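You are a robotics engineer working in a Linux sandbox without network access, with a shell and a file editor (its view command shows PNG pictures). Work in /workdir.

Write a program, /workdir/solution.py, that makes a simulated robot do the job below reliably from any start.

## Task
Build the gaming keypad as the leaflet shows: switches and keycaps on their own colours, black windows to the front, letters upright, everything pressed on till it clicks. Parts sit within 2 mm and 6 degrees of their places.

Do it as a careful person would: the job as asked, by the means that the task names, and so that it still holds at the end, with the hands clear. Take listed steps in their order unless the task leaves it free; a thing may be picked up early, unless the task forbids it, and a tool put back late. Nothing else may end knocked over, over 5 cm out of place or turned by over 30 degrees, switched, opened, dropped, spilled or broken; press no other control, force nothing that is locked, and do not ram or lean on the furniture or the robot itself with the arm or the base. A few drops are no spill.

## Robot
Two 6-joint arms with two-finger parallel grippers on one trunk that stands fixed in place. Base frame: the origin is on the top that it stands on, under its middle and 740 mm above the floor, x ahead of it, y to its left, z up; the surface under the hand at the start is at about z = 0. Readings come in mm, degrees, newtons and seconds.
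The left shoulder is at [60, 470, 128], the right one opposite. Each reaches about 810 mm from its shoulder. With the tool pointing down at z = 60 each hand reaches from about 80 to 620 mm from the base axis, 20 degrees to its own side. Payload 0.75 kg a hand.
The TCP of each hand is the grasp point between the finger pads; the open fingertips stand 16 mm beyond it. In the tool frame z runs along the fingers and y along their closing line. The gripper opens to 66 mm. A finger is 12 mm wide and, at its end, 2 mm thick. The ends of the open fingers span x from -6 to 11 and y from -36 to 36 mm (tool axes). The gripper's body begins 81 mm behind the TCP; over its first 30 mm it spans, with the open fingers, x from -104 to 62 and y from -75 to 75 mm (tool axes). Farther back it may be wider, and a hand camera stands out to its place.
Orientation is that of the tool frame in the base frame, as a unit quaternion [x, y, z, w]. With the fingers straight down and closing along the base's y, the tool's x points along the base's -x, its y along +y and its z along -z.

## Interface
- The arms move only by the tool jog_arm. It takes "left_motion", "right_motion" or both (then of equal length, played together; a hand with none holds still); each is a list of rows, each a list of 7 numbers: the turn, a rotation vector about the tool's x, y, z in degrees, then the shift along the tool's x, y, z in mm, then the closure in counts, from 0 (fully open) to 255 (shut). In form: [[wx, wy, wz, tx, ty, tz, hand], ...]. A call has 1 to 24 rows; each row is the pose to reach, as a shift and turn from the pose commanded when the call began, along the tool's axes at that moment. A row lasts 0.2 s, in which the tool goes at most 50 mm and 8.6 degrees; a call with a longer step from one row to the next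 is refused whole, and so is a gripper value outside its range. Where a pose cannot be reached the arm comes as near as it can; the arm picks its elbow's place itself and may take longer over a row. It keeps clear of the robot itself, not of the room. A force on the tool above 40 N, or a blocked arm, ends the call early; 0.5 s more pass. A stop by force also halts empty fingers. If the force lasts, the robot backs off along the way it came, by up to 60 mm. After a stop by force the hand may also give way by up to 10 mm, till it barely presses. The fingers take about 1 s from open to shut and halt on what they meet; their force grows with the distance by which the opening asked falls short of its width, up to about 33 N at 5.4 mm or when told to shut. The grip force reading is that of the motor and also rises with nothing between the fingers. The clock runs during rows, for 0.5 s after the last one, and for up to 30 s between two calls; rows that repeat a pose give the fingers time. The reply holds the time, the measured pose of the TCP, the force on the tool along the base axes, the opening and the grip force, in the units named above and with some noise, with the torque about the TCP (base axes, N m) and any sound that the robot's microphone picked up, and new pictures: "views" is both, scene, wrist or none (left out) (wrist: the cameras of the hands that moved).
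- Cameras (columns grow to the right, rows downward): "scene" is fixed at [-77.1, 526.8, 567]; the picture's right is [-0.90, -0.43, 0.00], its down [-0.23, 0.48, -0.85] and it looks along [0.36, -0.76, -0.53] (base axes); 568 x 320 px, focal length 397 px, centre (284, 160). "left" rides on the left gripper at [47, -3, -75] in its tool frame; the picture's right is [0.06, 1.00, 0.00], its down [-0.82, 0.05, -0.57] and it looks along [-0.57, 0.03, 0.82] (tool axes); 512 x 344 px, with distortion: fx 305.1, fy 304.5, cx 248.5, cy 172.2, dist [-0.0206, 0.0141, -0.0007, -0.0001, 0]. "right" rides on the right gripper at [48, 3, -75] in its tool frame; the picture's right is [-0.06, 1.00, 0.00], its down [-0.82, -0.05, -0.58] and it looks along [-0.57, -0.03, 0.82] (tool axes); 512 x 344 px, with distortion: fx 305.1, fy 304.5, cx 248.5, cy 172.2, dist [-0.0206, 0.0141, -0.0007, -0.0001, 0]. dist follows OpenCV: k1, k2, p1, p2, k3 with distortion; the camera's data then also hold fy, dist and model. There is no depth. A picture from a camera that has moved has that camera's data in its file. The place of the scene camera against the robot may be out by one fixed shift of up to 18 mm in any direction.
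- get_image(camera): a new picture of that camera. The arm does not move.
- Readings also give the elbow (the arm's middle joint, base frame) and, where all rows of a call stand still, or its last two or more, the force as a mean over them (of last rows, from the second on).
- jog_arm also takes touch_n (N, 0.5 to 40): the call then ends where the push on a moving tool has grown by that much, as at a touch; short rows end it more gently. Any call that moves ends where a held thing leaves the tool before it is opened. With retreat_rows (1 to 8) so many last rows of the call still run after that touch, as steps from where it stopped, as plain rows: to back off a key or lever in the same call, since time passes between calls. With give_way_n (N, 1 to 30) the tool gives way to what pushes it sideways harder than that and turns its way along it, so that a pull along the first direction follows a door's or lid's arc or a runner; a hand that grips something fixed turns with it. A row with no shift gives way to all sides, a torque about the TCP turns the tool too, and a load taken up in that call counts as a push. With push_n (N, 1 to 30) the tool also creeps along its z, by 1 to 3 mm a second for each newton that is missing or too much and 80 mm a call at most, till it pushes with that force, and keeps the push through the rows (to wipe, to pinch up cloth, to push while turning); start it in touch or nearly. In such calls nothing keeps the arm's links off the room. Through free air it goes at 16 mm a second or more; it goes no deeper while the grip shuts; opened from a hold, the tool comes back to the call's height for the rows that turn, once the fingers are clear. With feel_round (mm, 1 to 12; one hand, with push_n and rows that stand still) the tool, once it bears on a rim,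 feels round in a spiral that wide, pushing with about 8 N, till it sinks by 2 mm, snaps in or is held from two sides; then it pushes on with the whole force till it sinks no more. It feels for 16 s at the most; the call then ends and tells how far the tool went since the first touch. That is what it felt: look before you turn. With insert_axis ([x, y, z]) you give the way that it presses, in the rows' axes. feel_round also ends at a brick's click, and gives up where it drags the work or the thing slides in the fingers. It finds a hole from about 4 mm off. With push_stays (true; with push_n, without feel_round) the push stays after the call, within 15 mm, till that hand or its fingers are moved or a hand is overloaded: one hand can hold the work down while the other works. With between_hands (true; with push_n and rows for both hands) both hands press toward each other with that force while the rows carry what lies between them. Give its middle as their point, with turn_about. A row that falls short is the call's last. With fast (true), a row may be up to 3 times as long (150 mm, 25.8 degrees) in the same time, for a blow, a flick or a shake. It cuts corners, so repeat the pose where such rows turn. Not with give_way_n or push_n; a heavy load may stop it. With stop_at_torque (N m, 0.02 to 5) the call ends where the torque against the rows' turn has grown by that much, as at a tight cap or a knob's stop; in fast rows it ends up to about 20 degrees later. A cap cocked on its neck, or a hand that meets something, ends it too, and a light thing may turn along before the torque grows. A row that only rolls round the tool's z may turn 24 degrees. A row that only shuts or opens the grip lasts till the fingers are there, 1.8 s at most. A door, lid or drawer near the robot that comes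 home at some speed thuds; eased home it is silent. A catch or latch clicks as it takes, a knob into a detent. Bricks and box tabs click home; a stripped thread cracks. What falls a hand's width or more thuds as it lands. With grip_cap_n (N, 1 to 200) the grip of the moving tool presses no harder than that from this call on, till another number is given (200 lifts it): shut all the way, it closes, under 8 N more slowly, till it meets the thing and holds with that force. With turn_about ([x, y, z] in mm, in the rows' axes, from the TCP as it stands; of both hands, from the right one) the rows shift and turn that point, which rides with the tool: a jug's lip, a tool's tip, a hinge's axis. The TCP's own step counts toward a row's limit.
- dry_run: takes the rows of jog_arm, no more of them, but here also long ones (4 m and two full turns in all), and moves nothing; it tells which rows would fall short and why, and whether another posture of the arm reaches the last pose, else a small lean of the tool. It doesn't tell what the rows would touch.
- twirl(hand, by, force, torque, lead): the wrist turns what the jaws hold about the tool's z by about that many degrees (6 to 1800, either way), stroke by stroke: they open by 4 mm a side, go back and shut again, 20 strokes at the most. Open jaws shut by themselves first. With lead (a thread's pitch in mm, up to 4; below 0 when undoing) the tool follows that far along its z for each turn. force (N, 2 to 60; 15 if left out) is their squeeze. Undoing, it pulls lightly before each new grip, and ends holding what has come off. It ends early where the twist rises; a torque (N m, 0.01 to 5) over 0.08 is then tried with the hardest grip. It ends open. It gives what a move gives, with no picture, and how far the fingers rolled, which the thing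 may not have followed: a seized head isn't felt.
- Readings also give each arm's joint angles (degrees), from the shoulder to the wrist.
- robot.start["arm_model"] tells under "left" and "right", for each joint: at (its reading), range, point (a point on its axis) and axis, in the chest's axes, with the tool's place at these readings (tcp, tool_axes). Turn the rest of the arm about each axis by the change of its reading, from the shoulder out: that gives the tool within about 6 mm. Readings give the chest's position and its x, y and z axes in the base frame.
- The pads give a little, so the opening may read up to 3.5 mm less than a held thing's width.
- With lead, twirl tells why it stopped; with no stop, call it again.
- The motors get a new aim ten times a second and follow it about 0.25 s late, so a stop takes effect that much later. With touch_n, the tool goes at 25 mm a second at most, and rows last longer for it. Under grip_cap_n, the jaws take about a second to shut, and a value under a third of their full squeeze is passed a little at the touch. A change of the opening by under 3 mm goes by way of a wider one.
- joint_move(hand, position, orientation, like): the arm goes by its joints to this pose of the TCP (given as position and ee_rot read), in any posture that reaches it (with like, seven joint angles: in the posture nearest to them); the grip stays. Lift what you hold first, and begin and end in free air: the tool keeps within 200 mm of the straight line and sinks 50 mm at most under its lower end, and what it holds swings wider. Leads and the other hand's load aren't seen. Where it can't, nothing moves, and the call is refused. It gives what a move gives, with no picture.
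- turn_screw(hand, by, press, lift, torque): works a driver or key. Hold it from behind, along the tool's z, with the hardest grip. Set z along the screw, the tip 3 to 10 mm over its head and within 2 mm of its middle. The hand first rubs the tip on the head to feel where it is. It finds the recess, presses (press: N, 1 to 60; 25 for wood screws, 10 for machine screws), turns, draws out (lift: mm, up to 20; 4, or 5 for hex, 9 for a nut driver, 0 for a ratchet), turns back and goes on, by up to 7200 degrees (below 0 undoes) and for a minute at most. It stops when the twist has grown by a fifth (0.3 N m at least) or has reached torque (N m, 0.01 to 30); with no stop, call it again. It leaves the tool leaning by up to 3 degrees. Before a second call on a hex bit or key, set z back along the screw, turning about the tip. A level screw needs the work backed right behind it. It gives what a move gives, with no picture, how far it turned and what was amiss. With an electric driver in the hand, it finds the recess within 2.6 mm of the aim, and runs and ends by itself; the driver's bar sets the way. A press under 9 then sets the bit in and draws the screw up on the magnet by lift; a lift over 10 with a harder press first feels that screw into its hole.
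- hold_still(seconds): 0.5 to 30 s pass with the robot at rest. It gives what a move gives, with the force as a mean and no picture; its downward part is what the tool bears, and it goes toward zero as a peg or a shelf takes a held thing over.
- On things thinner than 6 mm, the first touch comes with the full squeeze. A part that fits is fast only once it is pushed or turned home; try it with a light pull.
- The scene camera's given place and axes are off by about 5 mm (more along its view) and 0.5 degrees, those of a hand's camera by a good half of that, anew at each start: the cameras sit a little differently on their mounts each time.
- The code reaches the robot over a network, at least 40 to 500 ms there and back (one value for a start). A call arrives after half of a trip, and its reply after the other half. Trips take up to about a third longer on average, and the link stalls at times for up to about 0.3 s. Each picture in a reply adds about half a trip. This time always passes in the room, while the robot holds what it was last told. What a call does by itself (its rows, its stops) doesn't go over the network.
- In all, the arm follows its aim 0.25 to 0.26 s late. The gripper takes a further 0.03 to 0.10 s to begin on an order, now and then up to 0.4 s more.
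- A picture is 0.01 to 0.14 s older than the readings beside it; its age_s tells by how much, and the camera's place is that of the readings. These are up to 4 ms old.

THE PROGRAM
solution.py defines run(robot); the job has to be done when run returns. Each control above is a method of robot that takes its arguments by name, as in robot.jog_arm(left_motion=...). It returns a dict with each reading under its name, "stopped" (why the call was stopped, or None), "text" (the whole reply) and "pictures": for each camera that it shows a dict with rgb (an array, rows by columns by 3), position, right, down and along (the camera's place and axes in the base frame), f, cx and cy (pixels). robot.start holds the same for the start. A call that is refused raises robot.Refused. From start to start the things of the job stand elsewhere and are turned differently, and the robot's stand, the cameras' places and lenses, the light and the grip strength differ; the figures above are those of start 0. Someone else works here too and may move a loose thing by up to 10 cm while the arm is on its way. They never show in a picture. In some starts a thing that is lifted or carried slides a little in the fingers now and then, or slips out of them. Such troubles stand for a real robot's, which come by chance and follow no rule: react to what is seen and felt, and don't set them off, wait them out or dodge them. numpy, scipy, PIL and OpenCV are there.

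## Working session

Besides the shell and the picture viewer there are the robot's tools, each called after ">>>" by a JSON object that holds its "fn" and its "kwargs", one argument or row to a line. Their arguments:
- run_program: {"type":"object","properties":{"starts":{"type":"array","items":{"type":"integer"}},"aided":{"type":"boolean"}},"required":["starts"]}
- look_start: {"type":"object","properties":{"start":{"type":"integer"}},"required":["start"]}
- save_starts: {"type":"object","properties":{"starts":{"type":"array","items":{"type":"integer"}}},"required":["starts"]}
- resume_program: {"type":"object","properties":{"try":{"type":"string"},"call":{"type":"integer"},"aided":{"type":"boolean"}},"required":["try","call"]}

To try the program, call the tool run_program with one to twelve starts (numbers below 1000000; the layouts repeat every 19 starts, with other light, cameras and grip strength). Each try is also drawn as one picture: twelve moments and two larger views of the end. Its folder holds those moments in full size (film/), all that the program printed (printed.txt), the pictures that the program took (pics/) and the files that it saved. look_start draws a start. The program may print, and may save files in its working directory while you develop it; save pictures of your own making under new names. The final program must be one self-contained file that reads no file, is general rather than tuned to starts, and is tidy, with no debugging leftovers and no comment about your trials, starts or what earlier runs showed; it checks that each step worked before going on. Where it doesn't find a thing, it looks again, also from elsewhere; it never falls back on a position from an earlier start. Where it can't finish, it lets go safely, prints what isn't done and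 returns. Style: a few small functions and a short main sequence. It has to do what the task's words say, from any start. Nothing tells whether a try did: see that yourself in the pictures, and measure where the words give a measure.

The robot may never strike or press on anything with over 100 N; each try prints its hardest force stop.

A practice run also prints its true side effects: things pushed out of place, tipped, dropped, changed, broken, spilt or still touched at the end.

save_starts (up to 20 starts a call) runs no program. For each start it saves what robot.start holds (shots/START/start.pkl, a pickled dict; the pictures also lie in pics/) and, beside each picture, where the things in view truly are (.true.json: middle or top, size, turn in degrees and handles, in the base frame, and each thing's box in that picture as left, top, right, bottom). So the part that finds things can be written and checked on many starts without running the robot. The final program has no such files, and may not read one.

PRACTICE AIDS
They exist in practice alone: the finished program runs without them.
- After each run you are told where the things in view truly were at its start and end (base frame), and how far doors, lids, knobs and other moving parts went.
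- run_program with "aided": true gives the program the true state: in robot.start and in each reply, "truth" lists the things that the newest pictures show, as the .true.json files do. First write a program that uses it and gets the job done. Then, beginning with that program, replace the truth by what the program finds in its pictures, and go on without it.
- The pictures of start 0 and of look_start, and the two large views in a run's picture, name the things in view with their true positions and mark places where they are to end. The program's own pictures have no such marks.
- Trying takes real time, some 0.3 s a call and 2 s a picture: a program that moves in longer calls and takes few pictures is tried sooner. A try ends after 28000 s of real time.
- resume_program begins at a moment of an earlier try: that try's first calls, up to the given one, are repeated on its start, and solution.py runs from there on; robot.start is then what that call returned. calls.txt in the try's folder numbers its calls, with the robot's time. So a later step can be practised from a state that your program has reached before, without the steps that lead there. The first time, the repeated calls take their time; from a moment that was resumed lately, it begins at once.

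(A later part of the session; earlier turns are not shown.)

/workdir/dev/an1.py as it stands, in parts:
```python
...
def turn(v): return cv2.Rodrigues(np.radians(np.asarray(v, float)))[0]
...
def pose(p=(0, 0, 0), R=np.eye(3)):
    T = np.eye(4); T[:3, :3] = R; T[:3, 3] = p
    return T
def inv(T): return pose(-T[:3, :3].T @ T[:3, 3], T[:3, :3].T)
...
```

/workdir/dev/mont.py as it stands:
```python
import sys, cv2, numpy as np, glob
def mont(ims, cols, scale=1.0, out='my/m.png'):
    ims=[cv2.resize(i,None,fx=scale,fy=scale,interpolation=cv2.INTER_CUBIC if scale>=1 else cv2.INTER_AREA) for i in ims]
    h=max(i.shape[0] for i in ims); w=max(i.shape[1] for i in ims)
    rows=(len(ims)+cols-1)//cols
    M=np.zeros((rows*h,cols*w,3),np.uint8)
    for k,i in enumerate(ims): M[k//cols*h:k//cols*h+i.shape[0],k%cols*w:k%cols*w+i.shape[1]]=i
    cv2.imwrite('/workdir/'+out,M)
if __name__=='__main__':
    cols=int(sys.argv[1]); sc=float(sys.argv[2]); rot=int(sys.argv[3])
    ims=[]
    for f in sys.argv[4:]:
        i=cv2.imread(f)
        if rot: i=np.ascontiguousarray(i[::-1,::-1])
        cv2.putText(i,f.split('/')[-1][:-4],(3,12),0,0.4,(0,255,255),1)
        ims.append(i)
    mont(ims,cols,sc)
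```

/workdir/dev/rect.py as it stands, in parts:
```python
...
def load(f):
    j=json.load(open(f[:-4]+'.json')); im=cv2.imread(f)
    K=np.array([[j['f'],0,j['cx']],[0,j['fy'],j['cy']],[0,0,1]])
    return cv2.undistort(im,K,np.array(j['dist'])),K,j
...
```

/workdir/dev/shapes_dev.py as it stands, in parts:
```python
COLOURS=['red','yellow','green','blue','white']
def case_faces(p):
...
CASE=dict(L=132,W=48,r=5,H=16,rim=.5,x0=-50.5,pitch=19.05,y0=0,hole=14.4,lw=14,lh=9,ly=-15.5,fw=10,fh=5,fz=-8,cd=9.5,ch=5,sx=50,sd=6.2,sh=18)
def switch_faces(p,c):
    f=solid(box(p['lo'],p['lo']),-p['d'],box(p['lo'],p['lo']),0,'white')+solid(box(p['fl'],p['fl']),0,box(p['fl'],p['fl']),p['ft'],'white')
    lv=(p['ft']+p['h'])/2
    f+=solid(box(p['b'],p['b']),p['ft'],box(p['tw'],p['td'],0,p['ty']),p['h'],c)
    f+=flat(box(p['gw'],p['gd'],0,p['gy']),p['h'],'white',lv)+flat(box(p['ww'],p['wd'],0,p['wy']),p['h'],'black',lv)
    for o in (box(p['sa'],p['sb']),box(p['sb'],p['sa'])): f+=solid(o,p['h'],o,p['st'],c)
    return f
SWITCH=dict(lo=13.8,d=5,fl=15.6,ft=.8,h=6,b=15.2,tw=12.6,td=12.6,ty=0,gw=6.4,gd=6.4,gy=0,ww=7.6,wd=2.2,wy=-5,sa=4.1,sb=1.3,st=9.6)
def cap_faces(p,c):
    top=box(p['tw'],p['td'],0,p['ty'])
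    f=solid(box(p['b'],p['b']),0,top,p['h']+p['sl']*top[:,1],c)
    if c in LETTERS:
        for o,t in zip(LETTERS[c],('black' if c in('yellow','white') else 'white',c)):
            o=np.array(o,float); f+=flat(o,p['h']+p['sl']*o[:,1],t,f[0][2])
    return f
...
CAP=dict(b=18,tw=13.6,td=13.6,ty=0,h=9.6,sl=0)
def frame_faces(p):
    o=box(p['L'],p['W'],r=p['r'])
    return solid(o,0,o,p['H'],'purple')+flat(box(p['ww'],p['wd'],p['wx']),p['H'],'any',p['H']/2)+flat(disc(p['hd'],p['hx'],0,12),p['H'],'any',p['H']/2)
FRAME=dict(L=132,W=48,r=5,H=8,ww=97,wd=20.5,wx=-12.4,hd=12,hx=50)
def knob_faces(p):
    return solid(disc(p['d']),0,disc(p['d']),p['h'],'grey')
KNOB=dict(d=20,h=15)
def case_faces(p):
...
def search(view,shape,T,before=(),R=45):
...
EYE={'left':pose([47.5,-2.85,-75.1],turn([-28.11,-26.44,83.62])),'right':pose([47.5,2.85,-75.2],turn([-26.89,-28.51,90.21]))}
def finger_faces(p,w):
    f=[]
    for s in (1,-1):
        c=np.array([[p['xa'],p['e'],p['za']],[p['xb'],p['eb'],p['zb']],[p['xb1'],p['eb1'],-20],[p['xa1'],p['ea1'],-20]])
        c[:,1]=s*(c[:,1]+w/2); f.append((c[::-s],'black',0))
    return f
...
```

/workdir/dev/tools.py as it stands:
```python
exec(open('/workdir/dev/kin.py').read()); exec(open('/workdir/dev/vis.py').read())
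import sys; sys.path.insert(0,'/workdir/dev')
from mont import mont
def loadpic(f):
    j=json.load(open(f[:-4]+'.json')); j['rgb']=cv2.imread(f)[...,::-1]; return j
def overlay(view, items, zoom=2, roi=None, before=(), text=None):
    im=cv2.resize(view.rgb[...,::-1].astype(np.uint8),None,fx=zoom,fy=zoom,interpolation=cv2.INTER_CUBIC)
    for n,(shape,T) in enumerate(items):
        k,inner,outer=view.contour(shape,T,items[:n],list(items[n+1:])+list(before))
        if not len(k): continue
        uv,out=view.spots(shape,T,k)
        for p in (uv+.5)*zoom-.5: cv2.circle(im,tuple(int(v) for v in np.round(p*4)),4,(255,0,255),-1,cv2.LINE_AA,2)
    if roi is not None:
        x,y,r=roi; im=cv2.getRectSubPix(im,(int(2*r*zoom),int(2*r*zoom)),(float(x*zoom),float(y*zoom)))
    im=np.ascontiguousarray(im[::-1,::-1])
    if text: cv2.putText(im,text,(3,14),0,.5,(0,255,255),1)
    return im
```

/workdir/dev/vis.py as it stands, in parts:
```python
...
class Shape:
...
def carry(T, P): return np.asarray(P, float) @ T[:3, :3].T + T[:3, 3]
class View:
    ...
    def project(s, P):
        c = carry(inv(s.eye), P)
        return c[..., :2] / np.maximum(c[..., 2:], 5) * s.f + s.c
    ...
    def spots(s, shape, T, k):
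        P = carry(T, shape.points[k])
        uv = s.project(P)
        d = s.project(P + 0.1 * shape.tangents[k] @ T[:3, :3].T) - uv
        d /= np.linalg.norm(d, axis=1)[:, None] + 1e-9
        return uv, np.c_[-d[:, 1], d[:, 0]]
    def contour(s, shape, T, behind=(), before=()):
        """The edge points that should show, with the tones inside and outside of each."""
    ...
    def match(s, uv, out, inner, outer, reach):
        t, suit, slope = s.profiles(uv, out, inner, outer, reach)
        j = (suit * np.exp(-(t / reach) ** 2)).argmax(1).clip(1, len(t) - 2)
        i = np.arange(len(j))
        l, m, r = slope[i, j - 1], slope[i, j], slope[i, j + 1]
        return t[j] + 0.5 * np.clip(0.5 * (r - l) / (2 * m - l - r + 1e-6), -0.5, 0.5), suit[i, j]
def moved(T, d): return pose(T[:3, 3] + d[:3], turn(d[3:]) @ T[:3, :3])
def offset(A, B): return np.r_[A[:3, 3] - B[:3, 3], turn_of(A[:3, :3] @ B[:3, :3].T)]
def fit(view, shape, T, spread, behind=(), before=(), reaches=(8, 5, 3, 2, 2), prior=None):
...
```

View /workdir/my/m.png

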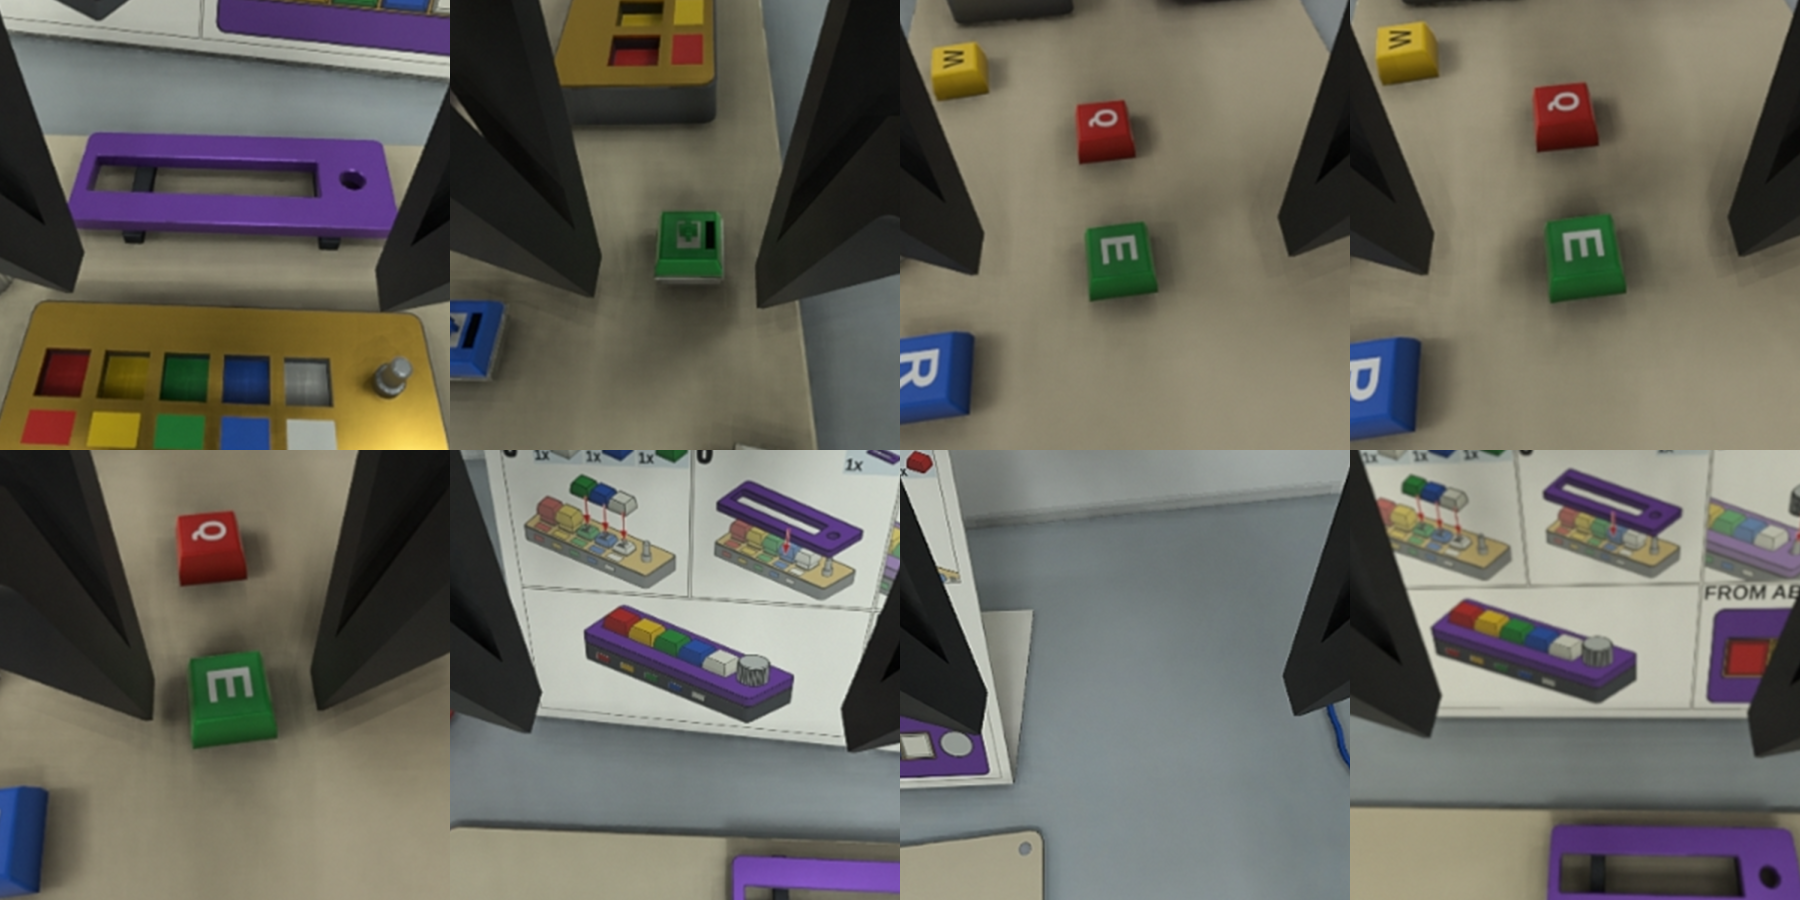

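```bash
cd /workdir; sed -i "s/f.append((c\[::-s\],'black',0))/f.append((c[::s],'black',0))/" dev/shapes_dev.py; python3 /tmp/a.py; python3 -c "
import cv2; i=cv2.imread('my/m.png'); cv2.imwrite('my/m.png',cv2.resize(i,None,fx=.7,fy=.7,interpolation=cv2.INTER_AREA))"
```

```text
rms 0.185 e=0.22(0.12) eb=-0.21(0.08) xa=6.94(0.39) xb=-2.95(0.38) za=16.70(0.51) zb=15.52(0.43) xb1=-15.88(0.44) eb1=3.45(0.12) xa1=13.86(0.38) ea1=17.79(0.41)
rms 0.158 e=0.52(0.10) eb=-0.12(0.06) xa=6.63(0.34) xb=-3.04(0.33) za=17.39(0.42) zb=15.81(0.37) xb1=-15.56(0.38) eb1=3.26(0.10) xa1=13.98(0.33) ea1=17.31(0.33)
[ 2.23  0.07 -0.16  0.14  0.01  0.09] [2.35 1.57 2.65 0.12 0.11 0.12] [4.07 1.84 2.75 0.09 0.12 0.3 ]
[ 1.59  0.49 -0.98 -0.07 -0.01 -0.1 ] [2.33 1.75 2.7  0.12 0.12 0.15] [-1.95  0.32 -2.99 -0.26 -0.26 -0.35]
```

View /workdir/my/m.png

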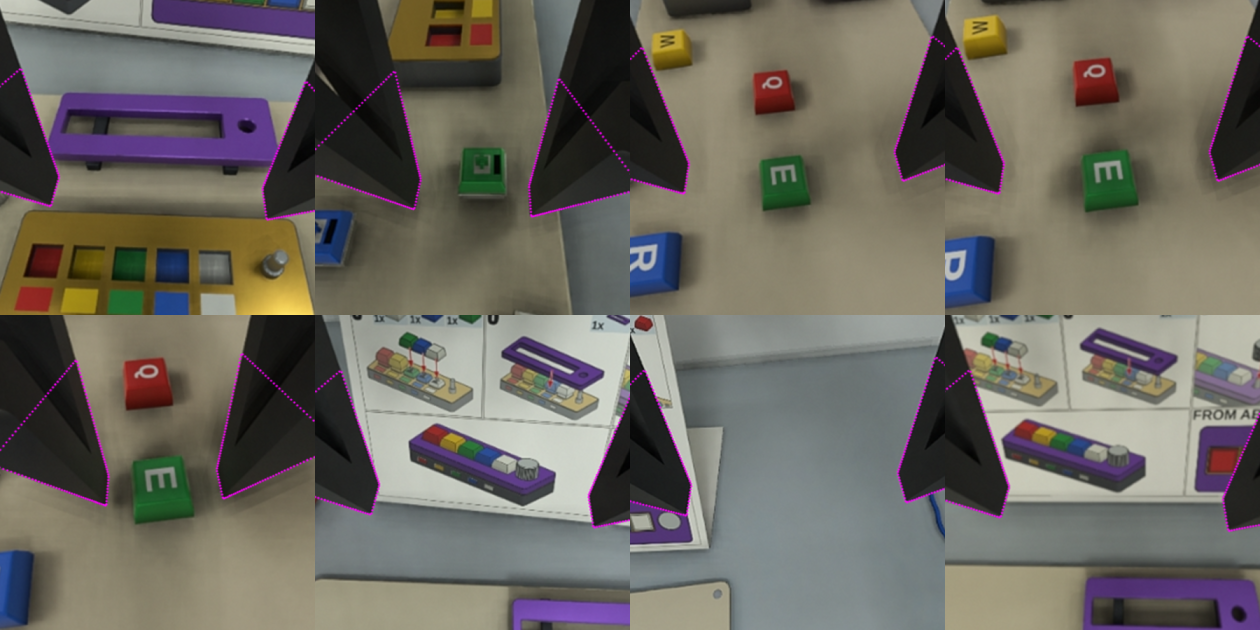

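```bash
cd /workdir; cat >> dev/shapes_dev.py <<'EOF'
def hand_shape(w):
    f=[]
    for s in (1,-1):
        c=np.array([[8.5,.5,16.8],[-1.15,-.1,15.2],[-13.7,3.26,-20.6],[15.9,17.3,-20.6]])
        big=np.array([c[0],c[1],c[1]+(c[2]-c[1])*2.1,[-30,120,-60],[20,120,-40],c[0]+(c[3]-c[0])*1.3])
        big[:,1]=s*(big[:,1]+w/2); f.append((big[::s],'black',0))
    sh=Shape(f,3); sh.normals[:]=[0,0,-1]; sh.anchors[:]=0
    return sh
def bundle2(obs, params, free, rounds=(4,3,2,2,2), spacing=1.0, sig=1.0, camspread=[3,3,3,1,1,1]):
    keys=sorted({o['key'] for o in obs}); Ts={o['key']:o['T'] for o in obs}; T0=dict(Ts); sp={o['key']:o['spread'] for o in obs}
    views=list({id(o['view']):o['view'] for o in obs}.values()); E0=[v.eye.copy() for v in views]
    p0=dict(params); nf=len(free); nk=nf+6*len(keys); n=nk+6*len(views)
    for reach in rounds:
        H=np.zeros((n,n)); b=np.zeros(n); rs=[]
        for o in obs:
            v=o['view']; T=Ts[o['key']]; sh=Shape(o['make'](params),spacing)
            k,inner,outer=v.contour(sh,T,o.get('behind',()),[(v.hand,v.eye@inv(v.mount))] if not o.get('held') else ())
            if len(k)<5: continue
            uv,out=v.spots(sh,T,k); miss,suit=v.match(uv,out,inner,outer,reach)
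            J=np.zeros((len(k),n)); P=carry(T,sh.points[k])
            for j,name in enumerate(free):
                if not name.startswith(o['pre']): continue
                s2=Shape(o['make']({**params,name:params[name]+.01}),spacing,sh.counts)
                J[:,j]=((v.project(carry(T,s2.points[k]))-uv)*out).sum(1)/.01
            c=nf+6*keys.index(o['key']); c2=nk+6*[id(x) for x in views].index(id(v)); E=v.eye
            for j in range(6):
                J[:,c+j]=((v.project(carry(moved(T,np.eye(6)[j]*.01),sh.points[k]))-uv)*out).sum(1)/.01
                v.eye=moved(E,np.eye(6)[j]*.01); J[:,c2+j]=((v.project(P)-uv)*out).sum(1)/.01; v.eye=E
            w=suit/(1+(miss/(.3*reach))**2)/.4
            H+=J.T@(J*w[:,None]); b+=J.T@(w*miss); rs.append(np.sqrt((w*miss**2).sum()/(w.sum()+1e-9)))
        for j,name in enumerate(free): H[j,j]+=1/sig**2; b[j]+=(p0[name]-params[name])/sig**2
        for i,key in enumerate(keys):
            c=nf+6*i; S=1/np.array(sp[key],float)**2
            H[c:c+6,c:c+6]+=np.diag(S); b[c:c+6]+=S*offset(T0[key],Ts[key])
        for i,v in enumerate(views):
            c=nk+6*i; S=1/np.array(camspread,float)**2
            H[c:c+6,c:c+6]+=np.diag(S); b[c:c+6]+=S*offset(E0[i],v.eye)
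        d=np.linalg.solve(H,b)
        for j,name in enumerate(free): params[name]+=d[j]
        for i,key in enumerate(keys): Ts[key]=moved(Ts[key],d[nf+6*i:][:6])
        for i,v in enumerate(views): v.eye=moved(v.eye,d[nk+6*i:][:6])
    sd=np.sqrt(np.diag(np.linalg.inv(H)))
    print('rms',np.round(np.mean(rs),3),' '.join(f'{nm}={params[nm]:.2f}({sd[j]:.2f})' for j,nm in enumerate(free)))
    for o in obs: o['T']=Ts[o['key']]
    return Ts
def sub(p,pre): return {k[len(pre):]:v for k,v in p.items() if k.startswith(pre)}
def allparams(): return {**{'C_'+k:v for k,v in CASE.items()},**{'S_'+k:v for k,v in SWITCH.items()},**{'K_'+k:v for k,v in CAP.items()},**{'F_'+k:v for k,v in FRAME.items()},**{'N_'+k:v for k,v in KNOB.items()}}
def maker(name):
    if name=='case': return 'C_',lambda p:case_faces(sub(p,'C_'))
    if name=='frame': return 'F_',lambda p:frame_faces(sub(p,'F_'))
    if name=='knob': return 'N_',lambda p:knob_faces(sub(p,'N_'))
    c,k=name.split()
    return ('S_',lambda p:switch_faces(sub(p,'S_'),c)) if k=='switch' else ('K_',lambda p:cap_faces(sub(p,'K_'),c))
def short(n): return n.replace('key switch','switch').replace('keycap','cap').replace('keypad top ','').replace('keypad case','case').replace('volume ','')
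EOF
cat > dev/fitparts.py <<'EOF'
exec(open('dev/tools.py').read()); exec(open('dev/shapes_dev.py').read())
import glob
P=allparams()
truth={}
for t in json.load(open('shots/3/pics/000_scene.true.json'))['things']:
    n=short(t['name']); z={'case':22.5,'frame':13,'knob':6,'switch':11,'cap':6}.get(n.split()[-1])
    if z: truth[n]=pose([*t['centre'][:2],z],turn([0,0,t['yaw']]))
shapes={n:Shape(maker(n)[1](P),1.0) for n in truth}
OFF={'left':[2.2,1.8,3.3],'right':[-3.85,.3,-2.4]}
obs=[]
for f in ['003_start3/pics/%03d_left'%i for i in (7,8,9,12,13,14,15)]+['003_start3/pics/%03d_right'%i for i in (17,18)]+['007_start3/pics/%03d_left'%i for i in (3,4,6,7,8,11,12,15,16)]+['007_start3/pics/%03d_right'%i for i in (21,24,25,26)]:
    side=f.split('_')[-1]; v=View(loadpic('runs/'+f+'.png')); v.name=f
    tool=v.eye@inv(EYE[side]); v.mount=pose(-np.array(OFF[side]))@EYE[side]; v.eye=tool@v.mount; v.hand=hand_shape(35 if '026' in f else 66)
    if side=='left':
        c=tool[:3,3]; v.eye=pose(c+[0,-7.5,3.5],turn([-1.1,-3,0]))@pose(-c)@v.eye
    hand=[(v.hand,v.eye@inv(v.mount))]
    vis=[n for n in truth if len(v.contour(shapes[n],truth[n],(),hand)[0])>40 and np.linalg.norm(truth[n][:3,3]-v.eye[:3,3])<230]
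    # camera from all parts
    for it in range(3):
        A=[];B=[]
        for n in vis:
            if n in('knob',) or 'white' in n: continue
            T=search(v,shapes[n],truth[n],hand,R=(40,20,12)[it]); T,s,_=fit(v,shapes[n],T,[3,3,3,2,2,2] if n in('case','frame') else [3,3,.5,.5,.5,1],before=hand,reaches=(6,4,3))
            if s>.35: A.append(T[:3,3]); B.append(truth[n][:3,3])
        if A:
            from scipy.optimize import least_squares
            uv=v.project(np.array(A)); E=v.eye
            def res(d):
                v.eye=moved(E,d); return np.r_[(v.project(np.array(B))-uv).ravel(),d/[3,3,3,1,1,1]]
            v.eye=moved(E,least_squares(res,np.zeros(6),loss='soft_l1').x); hand=[(v.hand,v.eye@inv(v.mount))]
    print(f,vis,len(A))
    for n in vis:
        if n=='knob' and '012' not in f and '013' not in f: continue
        pre,mk=maker(n); obs.append(dict(view=v,T=truth[n],key=n,make=mk,pre=pre,spread=[.4,.4,.02 if n=='case' else .4,.05,.05,.4]))
free=['S_'+k for k in 'lo d fl ft h b tw td ty gw gd gy ww wd wy sa sb st'.split()]+['K_'+k for k in CAP]+['F_'+k for k in FRAME]+['N_'+k for k in KNOB]+['C_'+k for k in 'L W H sx sh ch'.split()]
Ts=bundle2(obs,P,free,rounds=(8,6,5,4,3,3,2,2,2),sig=.7)
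for n in Ts: print(n,offset(Ts[n],truth[n]))
pickle.dump((P,Ts,[(o['view'].name,o['view'].eye,o['key']) for o in obs]),open('my/parts.pkl','wb'))
obs.sort(key=lambda o:np.linalg.norm(o['T'][:3,3]-o['view'].eye[:3,3]))
ims=[]
for pre,cnt in (('S_',8),('K_',8),('N_',2)):
    for o in [o for o in obs if o['pre']==pre][:cnt]:
        v=o['view']; uv=v.project(o['T'][:3,3]+[0,0,5]); ims.append(overlay(v,[(Shape(o['make'](P),1),o['T'])],3,(*uv,42),text=v.name[:3]+v.name[-9:]))
mont(ims,6)
EOF
python3 dev/fitparts.py 2>&1 | tail -32 | cut -c1-900; fc-list 2>/dev/null | head -5; find / -name "*.ttf" 2>/dev/null | head
```

```text
003_start3/pics/013_left ['case', 'red switch', 'green switch', 'blue switch', 'white switch', 'frame', 'knob'] 5
003_start3/pics/014_left ['red switch', 'yellow switch', 'green switch', 'blue switch', 'white switch'] 4
003_start3/pics/015_left ['yellow switch', 'blue switch'] 2
003_start3/pics/017_right ['red cap', 'yellow cap', 'green cap', 'blue cap'] 4
003_start3/pics/018_right ['case', 'red cap', 'yellow cap', 'green cap', 'blue cap'] 5
007_start3/pics/003_left ['case', 'blue switch', 'red cap', 'frame', 'knob'] 4
007_start3/pics/004_left ['case', 'frame'] 2
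007_start3/pics/006_left ['case', 'yellow cap', 'frame'] 3
007_start3/pics/007_left ['case', 'red cap', 'yellow cap', 'white cap', 'frame'] 4
007_start3/pics/008_left ['case', 'yellow cap', 'frame'] 3
007_start3/pics/011_left ['case', 'red cap', 'yellow cap', 'frame', 'knob'] 4
007_start3/pics/012_left ['case', 'red switch', 'yellow switch', 'green switch', 'blue switch', 'white switch', 'knob'] 4
007_start3/pics/015_left ['case', 'green switch', 'blue switch', 'frame', 'knob'] 4
007_start3/pics/016_left ['case', 'green switch', 'blue switch', 'frame', 'knob'] 3
007_start3/pics/021_right ['green cap', 'blue cap', 'white cap'] 2
007_start3/pics/024_right ['red cap', 'yellow cap', 'green cap', 'blue cap'] 4
007_start3/pics/025_right ['red cap', 'yellow cap', 'green cap', 'blue cap'] 4
007_start3/pics/026_right ['red cap', 'green cap', 'blue cap', 'white cap'] 3
rms 0.272 S_lo=13.62(0.05) S_d=4.91(0.05) S_fl=14.77(0.05) S_ft=0.76(0.05) S_h=6.07(0.06) S_b=14.81(0.03) S_tw=12.38(0.06) S_td=11.93(0.04) S_ty=0.20(0.03) S_gw=6.88(0.05) S_gd=5.28(0.05) S_gy=-0.03(0.03) S_ww=7.12(0.09) S_wd=2.07(0.05) S_wy=-4.72(0.03) S_sa=3.88(0.05) S_sb=1.11(0.06) S_st=9.75(0.11) K_b=18.09(0.04) K_tw=15.28(0.06) K_td=15.27(0.06) K_ty=-0.01(0.03) K_h=9.15(0.05) K_sl=0.01(0.01) F_L=131.72(0.08) F_W=47.82(0.09) F_r=4.11(0.13) F_H=6.96(0.06) F_ww=95.89(0.10) F_wd=19.29(0.05) F_wx=-12.12(0.05) F_hd=10.57(0.10) F_hx=49.94(0.08) N_d=19.57(0.07) N_h=14.22(0.13) C_L=131.05(0.04) C_W=46.20(0.02) C_H=17.12(0.04) C_sx=49.83(0.04) C_sh=17.18(0.09) C_ch=6.03(0.18)
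case [ 0.36 -0.58 -0.02 -0.02  0.13  0.34]
green switch [-0.14  0.16  0.75 -0.01 -0.    0.32]
frame [ 0.21  0.38  1.18 -0.01 -0.06  0.41]
red cap [-0.27 -0.03  0.46  0.    0.    0.1 ]
yellow cap [-0.39  0.05  0.59  0.01 -0.01 -0.07]
yellow switch [ 0.38  0.31  0.51 -0.   -0.    0.65]
blue switch [ 0.35  0.23  0.76 -0.   -0.    0.58]
knob [ 0.02  0.45  0.45 -0.   -0.01  0.02]
red switch [-0.01  0.36  0.5   0.   -0.01  0.27]
white switch [-0.02 -0.09  0.66 -0.01 -0.01 -0.4 ]
green cap [-0.35 -0.27  0.56  0.01 -0.01  0.3 ]
blue cap [-0.22 -0.32  0.4   0.   -0.01  0.28]
white cap [ 0.03 -0.48  1.08 -0.   -0.    0.08]
```

View /workdir/my/m.png

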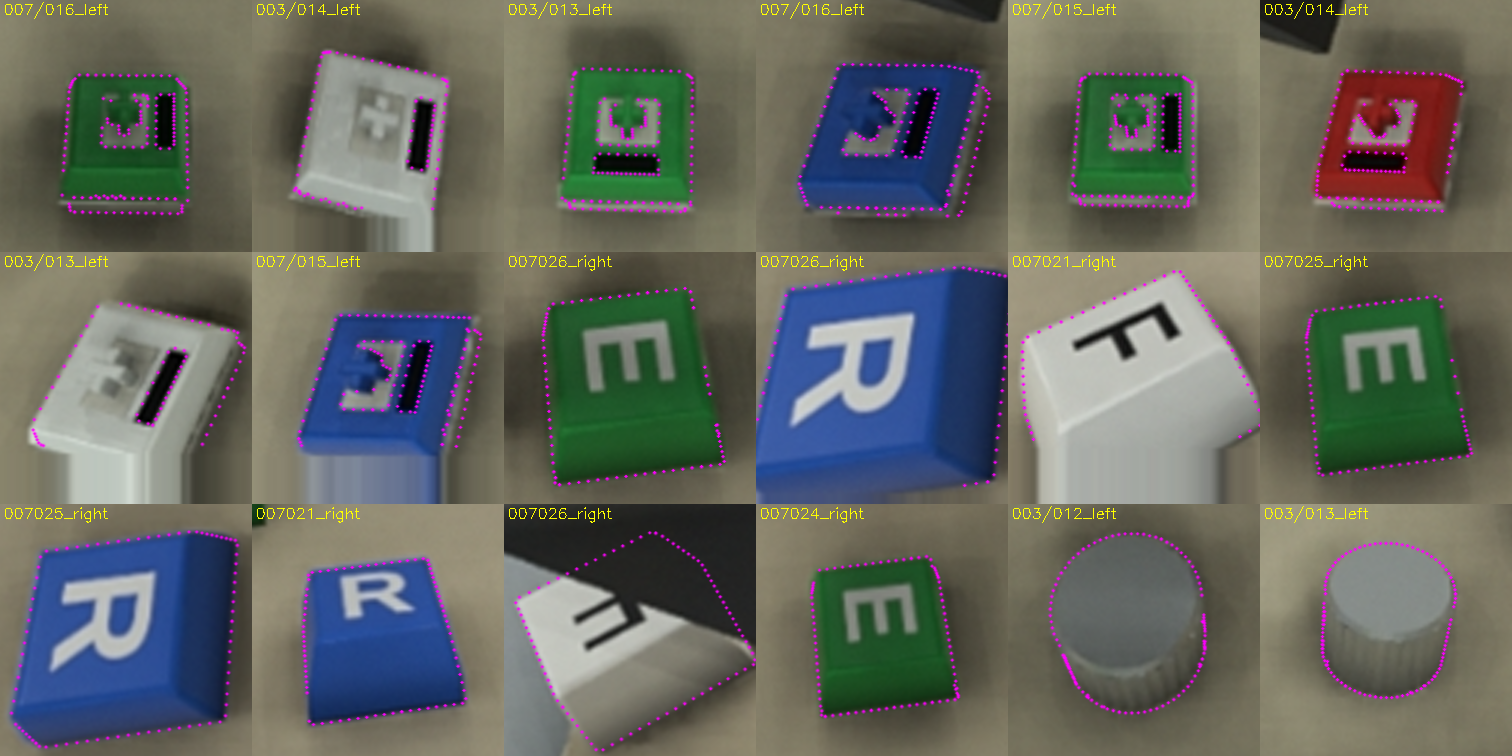

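```bash
cd /workdir; cat > /tmp/a.py <<'EOF'
exec(open('dev/tools.py').read()); exec(open('dev/shapes_dev.py').read())
P,Ts,ob=pickle.load(open('my/parts.pkl','rb'))
ims=[];out={}
for c in COLOURS:
    n=c+' cap'; cand=sorted([(np.linalg.norm(e[:3,3]-Ts[n][:3,3]),f,e) for f,e,k in ob if k==n and not(c=='white' and '026' in f)],key=lambda x:x[0])
    row=[]
    for d,f,e in cand:
        v=View(loadpic('runs/'+f+'.png'),e); s=16
        g=np.mgrid[0:256,0:256]; X=np.stack([(g[1]-127.5)/s,(127.5-g[0])/s,np.full((256,256),9.3)],-1)
        uv=v.project(carry(Ts[n],X)).astype(np.float32)
        if uv[40:-40,40:-40].min()<0 or uv[40:-40,40:-40,1].max()>343: continue
        row.append(cv2.remap(v.rgb,uv,None,cv2.INTER_CUBIC)[...,::-1].clip(0,255).astype(np.uint8))
    row=(row+[np.zeros((256,256,3),np.uint8)]*4)[:4]
    a=row[0].astype(float).mean(-1) if c in('yellow','white') else 255-row[0].astype(float).min(-1)
    a=a[30:-30,30:-30]; th=(np.percentile(a,4)+np.percentile(a,70))/2
    cs,h=cv2.findContours((a<th).astype(np.uint8),cv2.RETR_CCOMP,cv2.CHAIN_APPROX_NONE)
    cs=sorted(cs,key=cv2.contourArea,reverse=True)[:2 if c in('red','blue') else 1]
    L=[]
    for q in cs:
        q=cv2.approxPolyDP(q,3.0,True)[:,0]+30; cv2.polylines(row[0],[q],True,(255,0,255))
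        p=np.c_[(q[:,0]-127.5)/s,(127.5-q[:,1])/s]
        if cv2.contourArea(p.astype(np.float32),True)<0: p=p[::-1]
        L.append(np.round(p,1).tolist())
    print(c,L); ims.append(row)
mont([r[k] for k in range(3) for r in ims],5)
EOF
python3 /tmp/a.py
```

```text
red [[[-2.1, 4.3], [-3.7, 3.2], [-4.2, 2.0], [-4.2, -0.2], [-3.2, -1.8], [-1.5, -2.6], [-0.2, -4.2], [0.5, -4.4], [1.8, -4.2], [2.0, -3.5], [0.7, -3.0], [0.5, -2.5], [1.5, -1.9], [2.5, -0.6], [2.7, 1.5], [2.3, 3.0], [1.2, 4.0], [0.2, 4.4], [-1.0, 4.5]], [[-2.4, 2.2], [-2.5, 0.1], [-2.0, -0.8], [-1.2, -1.2], [-0.4, -1.2], [0.7, -0.5], [1.0, 1.5], [0.3, 2.8], [-1.3, 3.2]]]
yellow [[[-4.8, 3.0], [-3.1, -3.4], [-1.8, -3.3], [-0.4, 1.4], [0.0, 0.8], [1.0, -3.3], [2.4, -3.3], [4.0, 2.7], [3.9, 3.2], [3.2, 3.2], [2.8, 2.8], [2.2, -0.7], [1.7, -1.8], [1.2, -1.0], [0.3, 3.0], [-0.9, 3.1], [-1.3, 2.4], [-2.0, -1.2], [-2.4, -1.9], [-2.8, -1.2], [-3.7, 3.0]]]
green [[[-3.7, 4.4], [-3.8, -4.1], [-3.3, -4.3], [3.1, -4.2], [3.3, -3.1], [3.0, -2.8], [-1.6, -2.8], [-2.0, -2.4], [-1.9, -0.8], [-1.7, -0.6], [2.0, -0.6], [2.6, -0.2], [2.4, 0.8], [-1.7, 0.9], [-1.9, 2.8], [-1.4, 3.0], [2.7, 3.0], [3.0, 3.3], [3.0, 4.2], [2.6, 4.4]]]
blue [[[-3.8, 4.1], [-4.0, 1.7], [-3.9, -4.6], [-2.5, -4.7], [-2.2, -4.4], [-2.1, -1.6], [-1.8, -1.3], [0.0, -1.5], [2.0, -4.6], [3.8, -4.6], [3.8, -4.2], [1.9, -1.2], [2.0, -0.8], [2.8, -0.4], [3.6, 0.8], [3.7, 1.8], [3.2, 3.0], [2.2, 3.8], [1.3, 4.1]], [[-2.0, 0.2], [0.6, 0.2], [1.7, 0.9], [1.7, 1.8], [1.1, 2.5], [-1.8, 2.7], [-2.1, 2.5]]]
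white [[[2.7, 4.4], [-2.7, 4.5], [-3.3, 4.3], [-3.3, -3.8], [-1.9, -3.7], [-1.9, -1.2], [-1.7, -0.8], [2.6, -0.6], [2.7, 0.2], [2.3, 0.4], [-1.7, 0.5], [-1.9, 2.8], [-1.3, 3.3], [2.6, 3.3]]]
```

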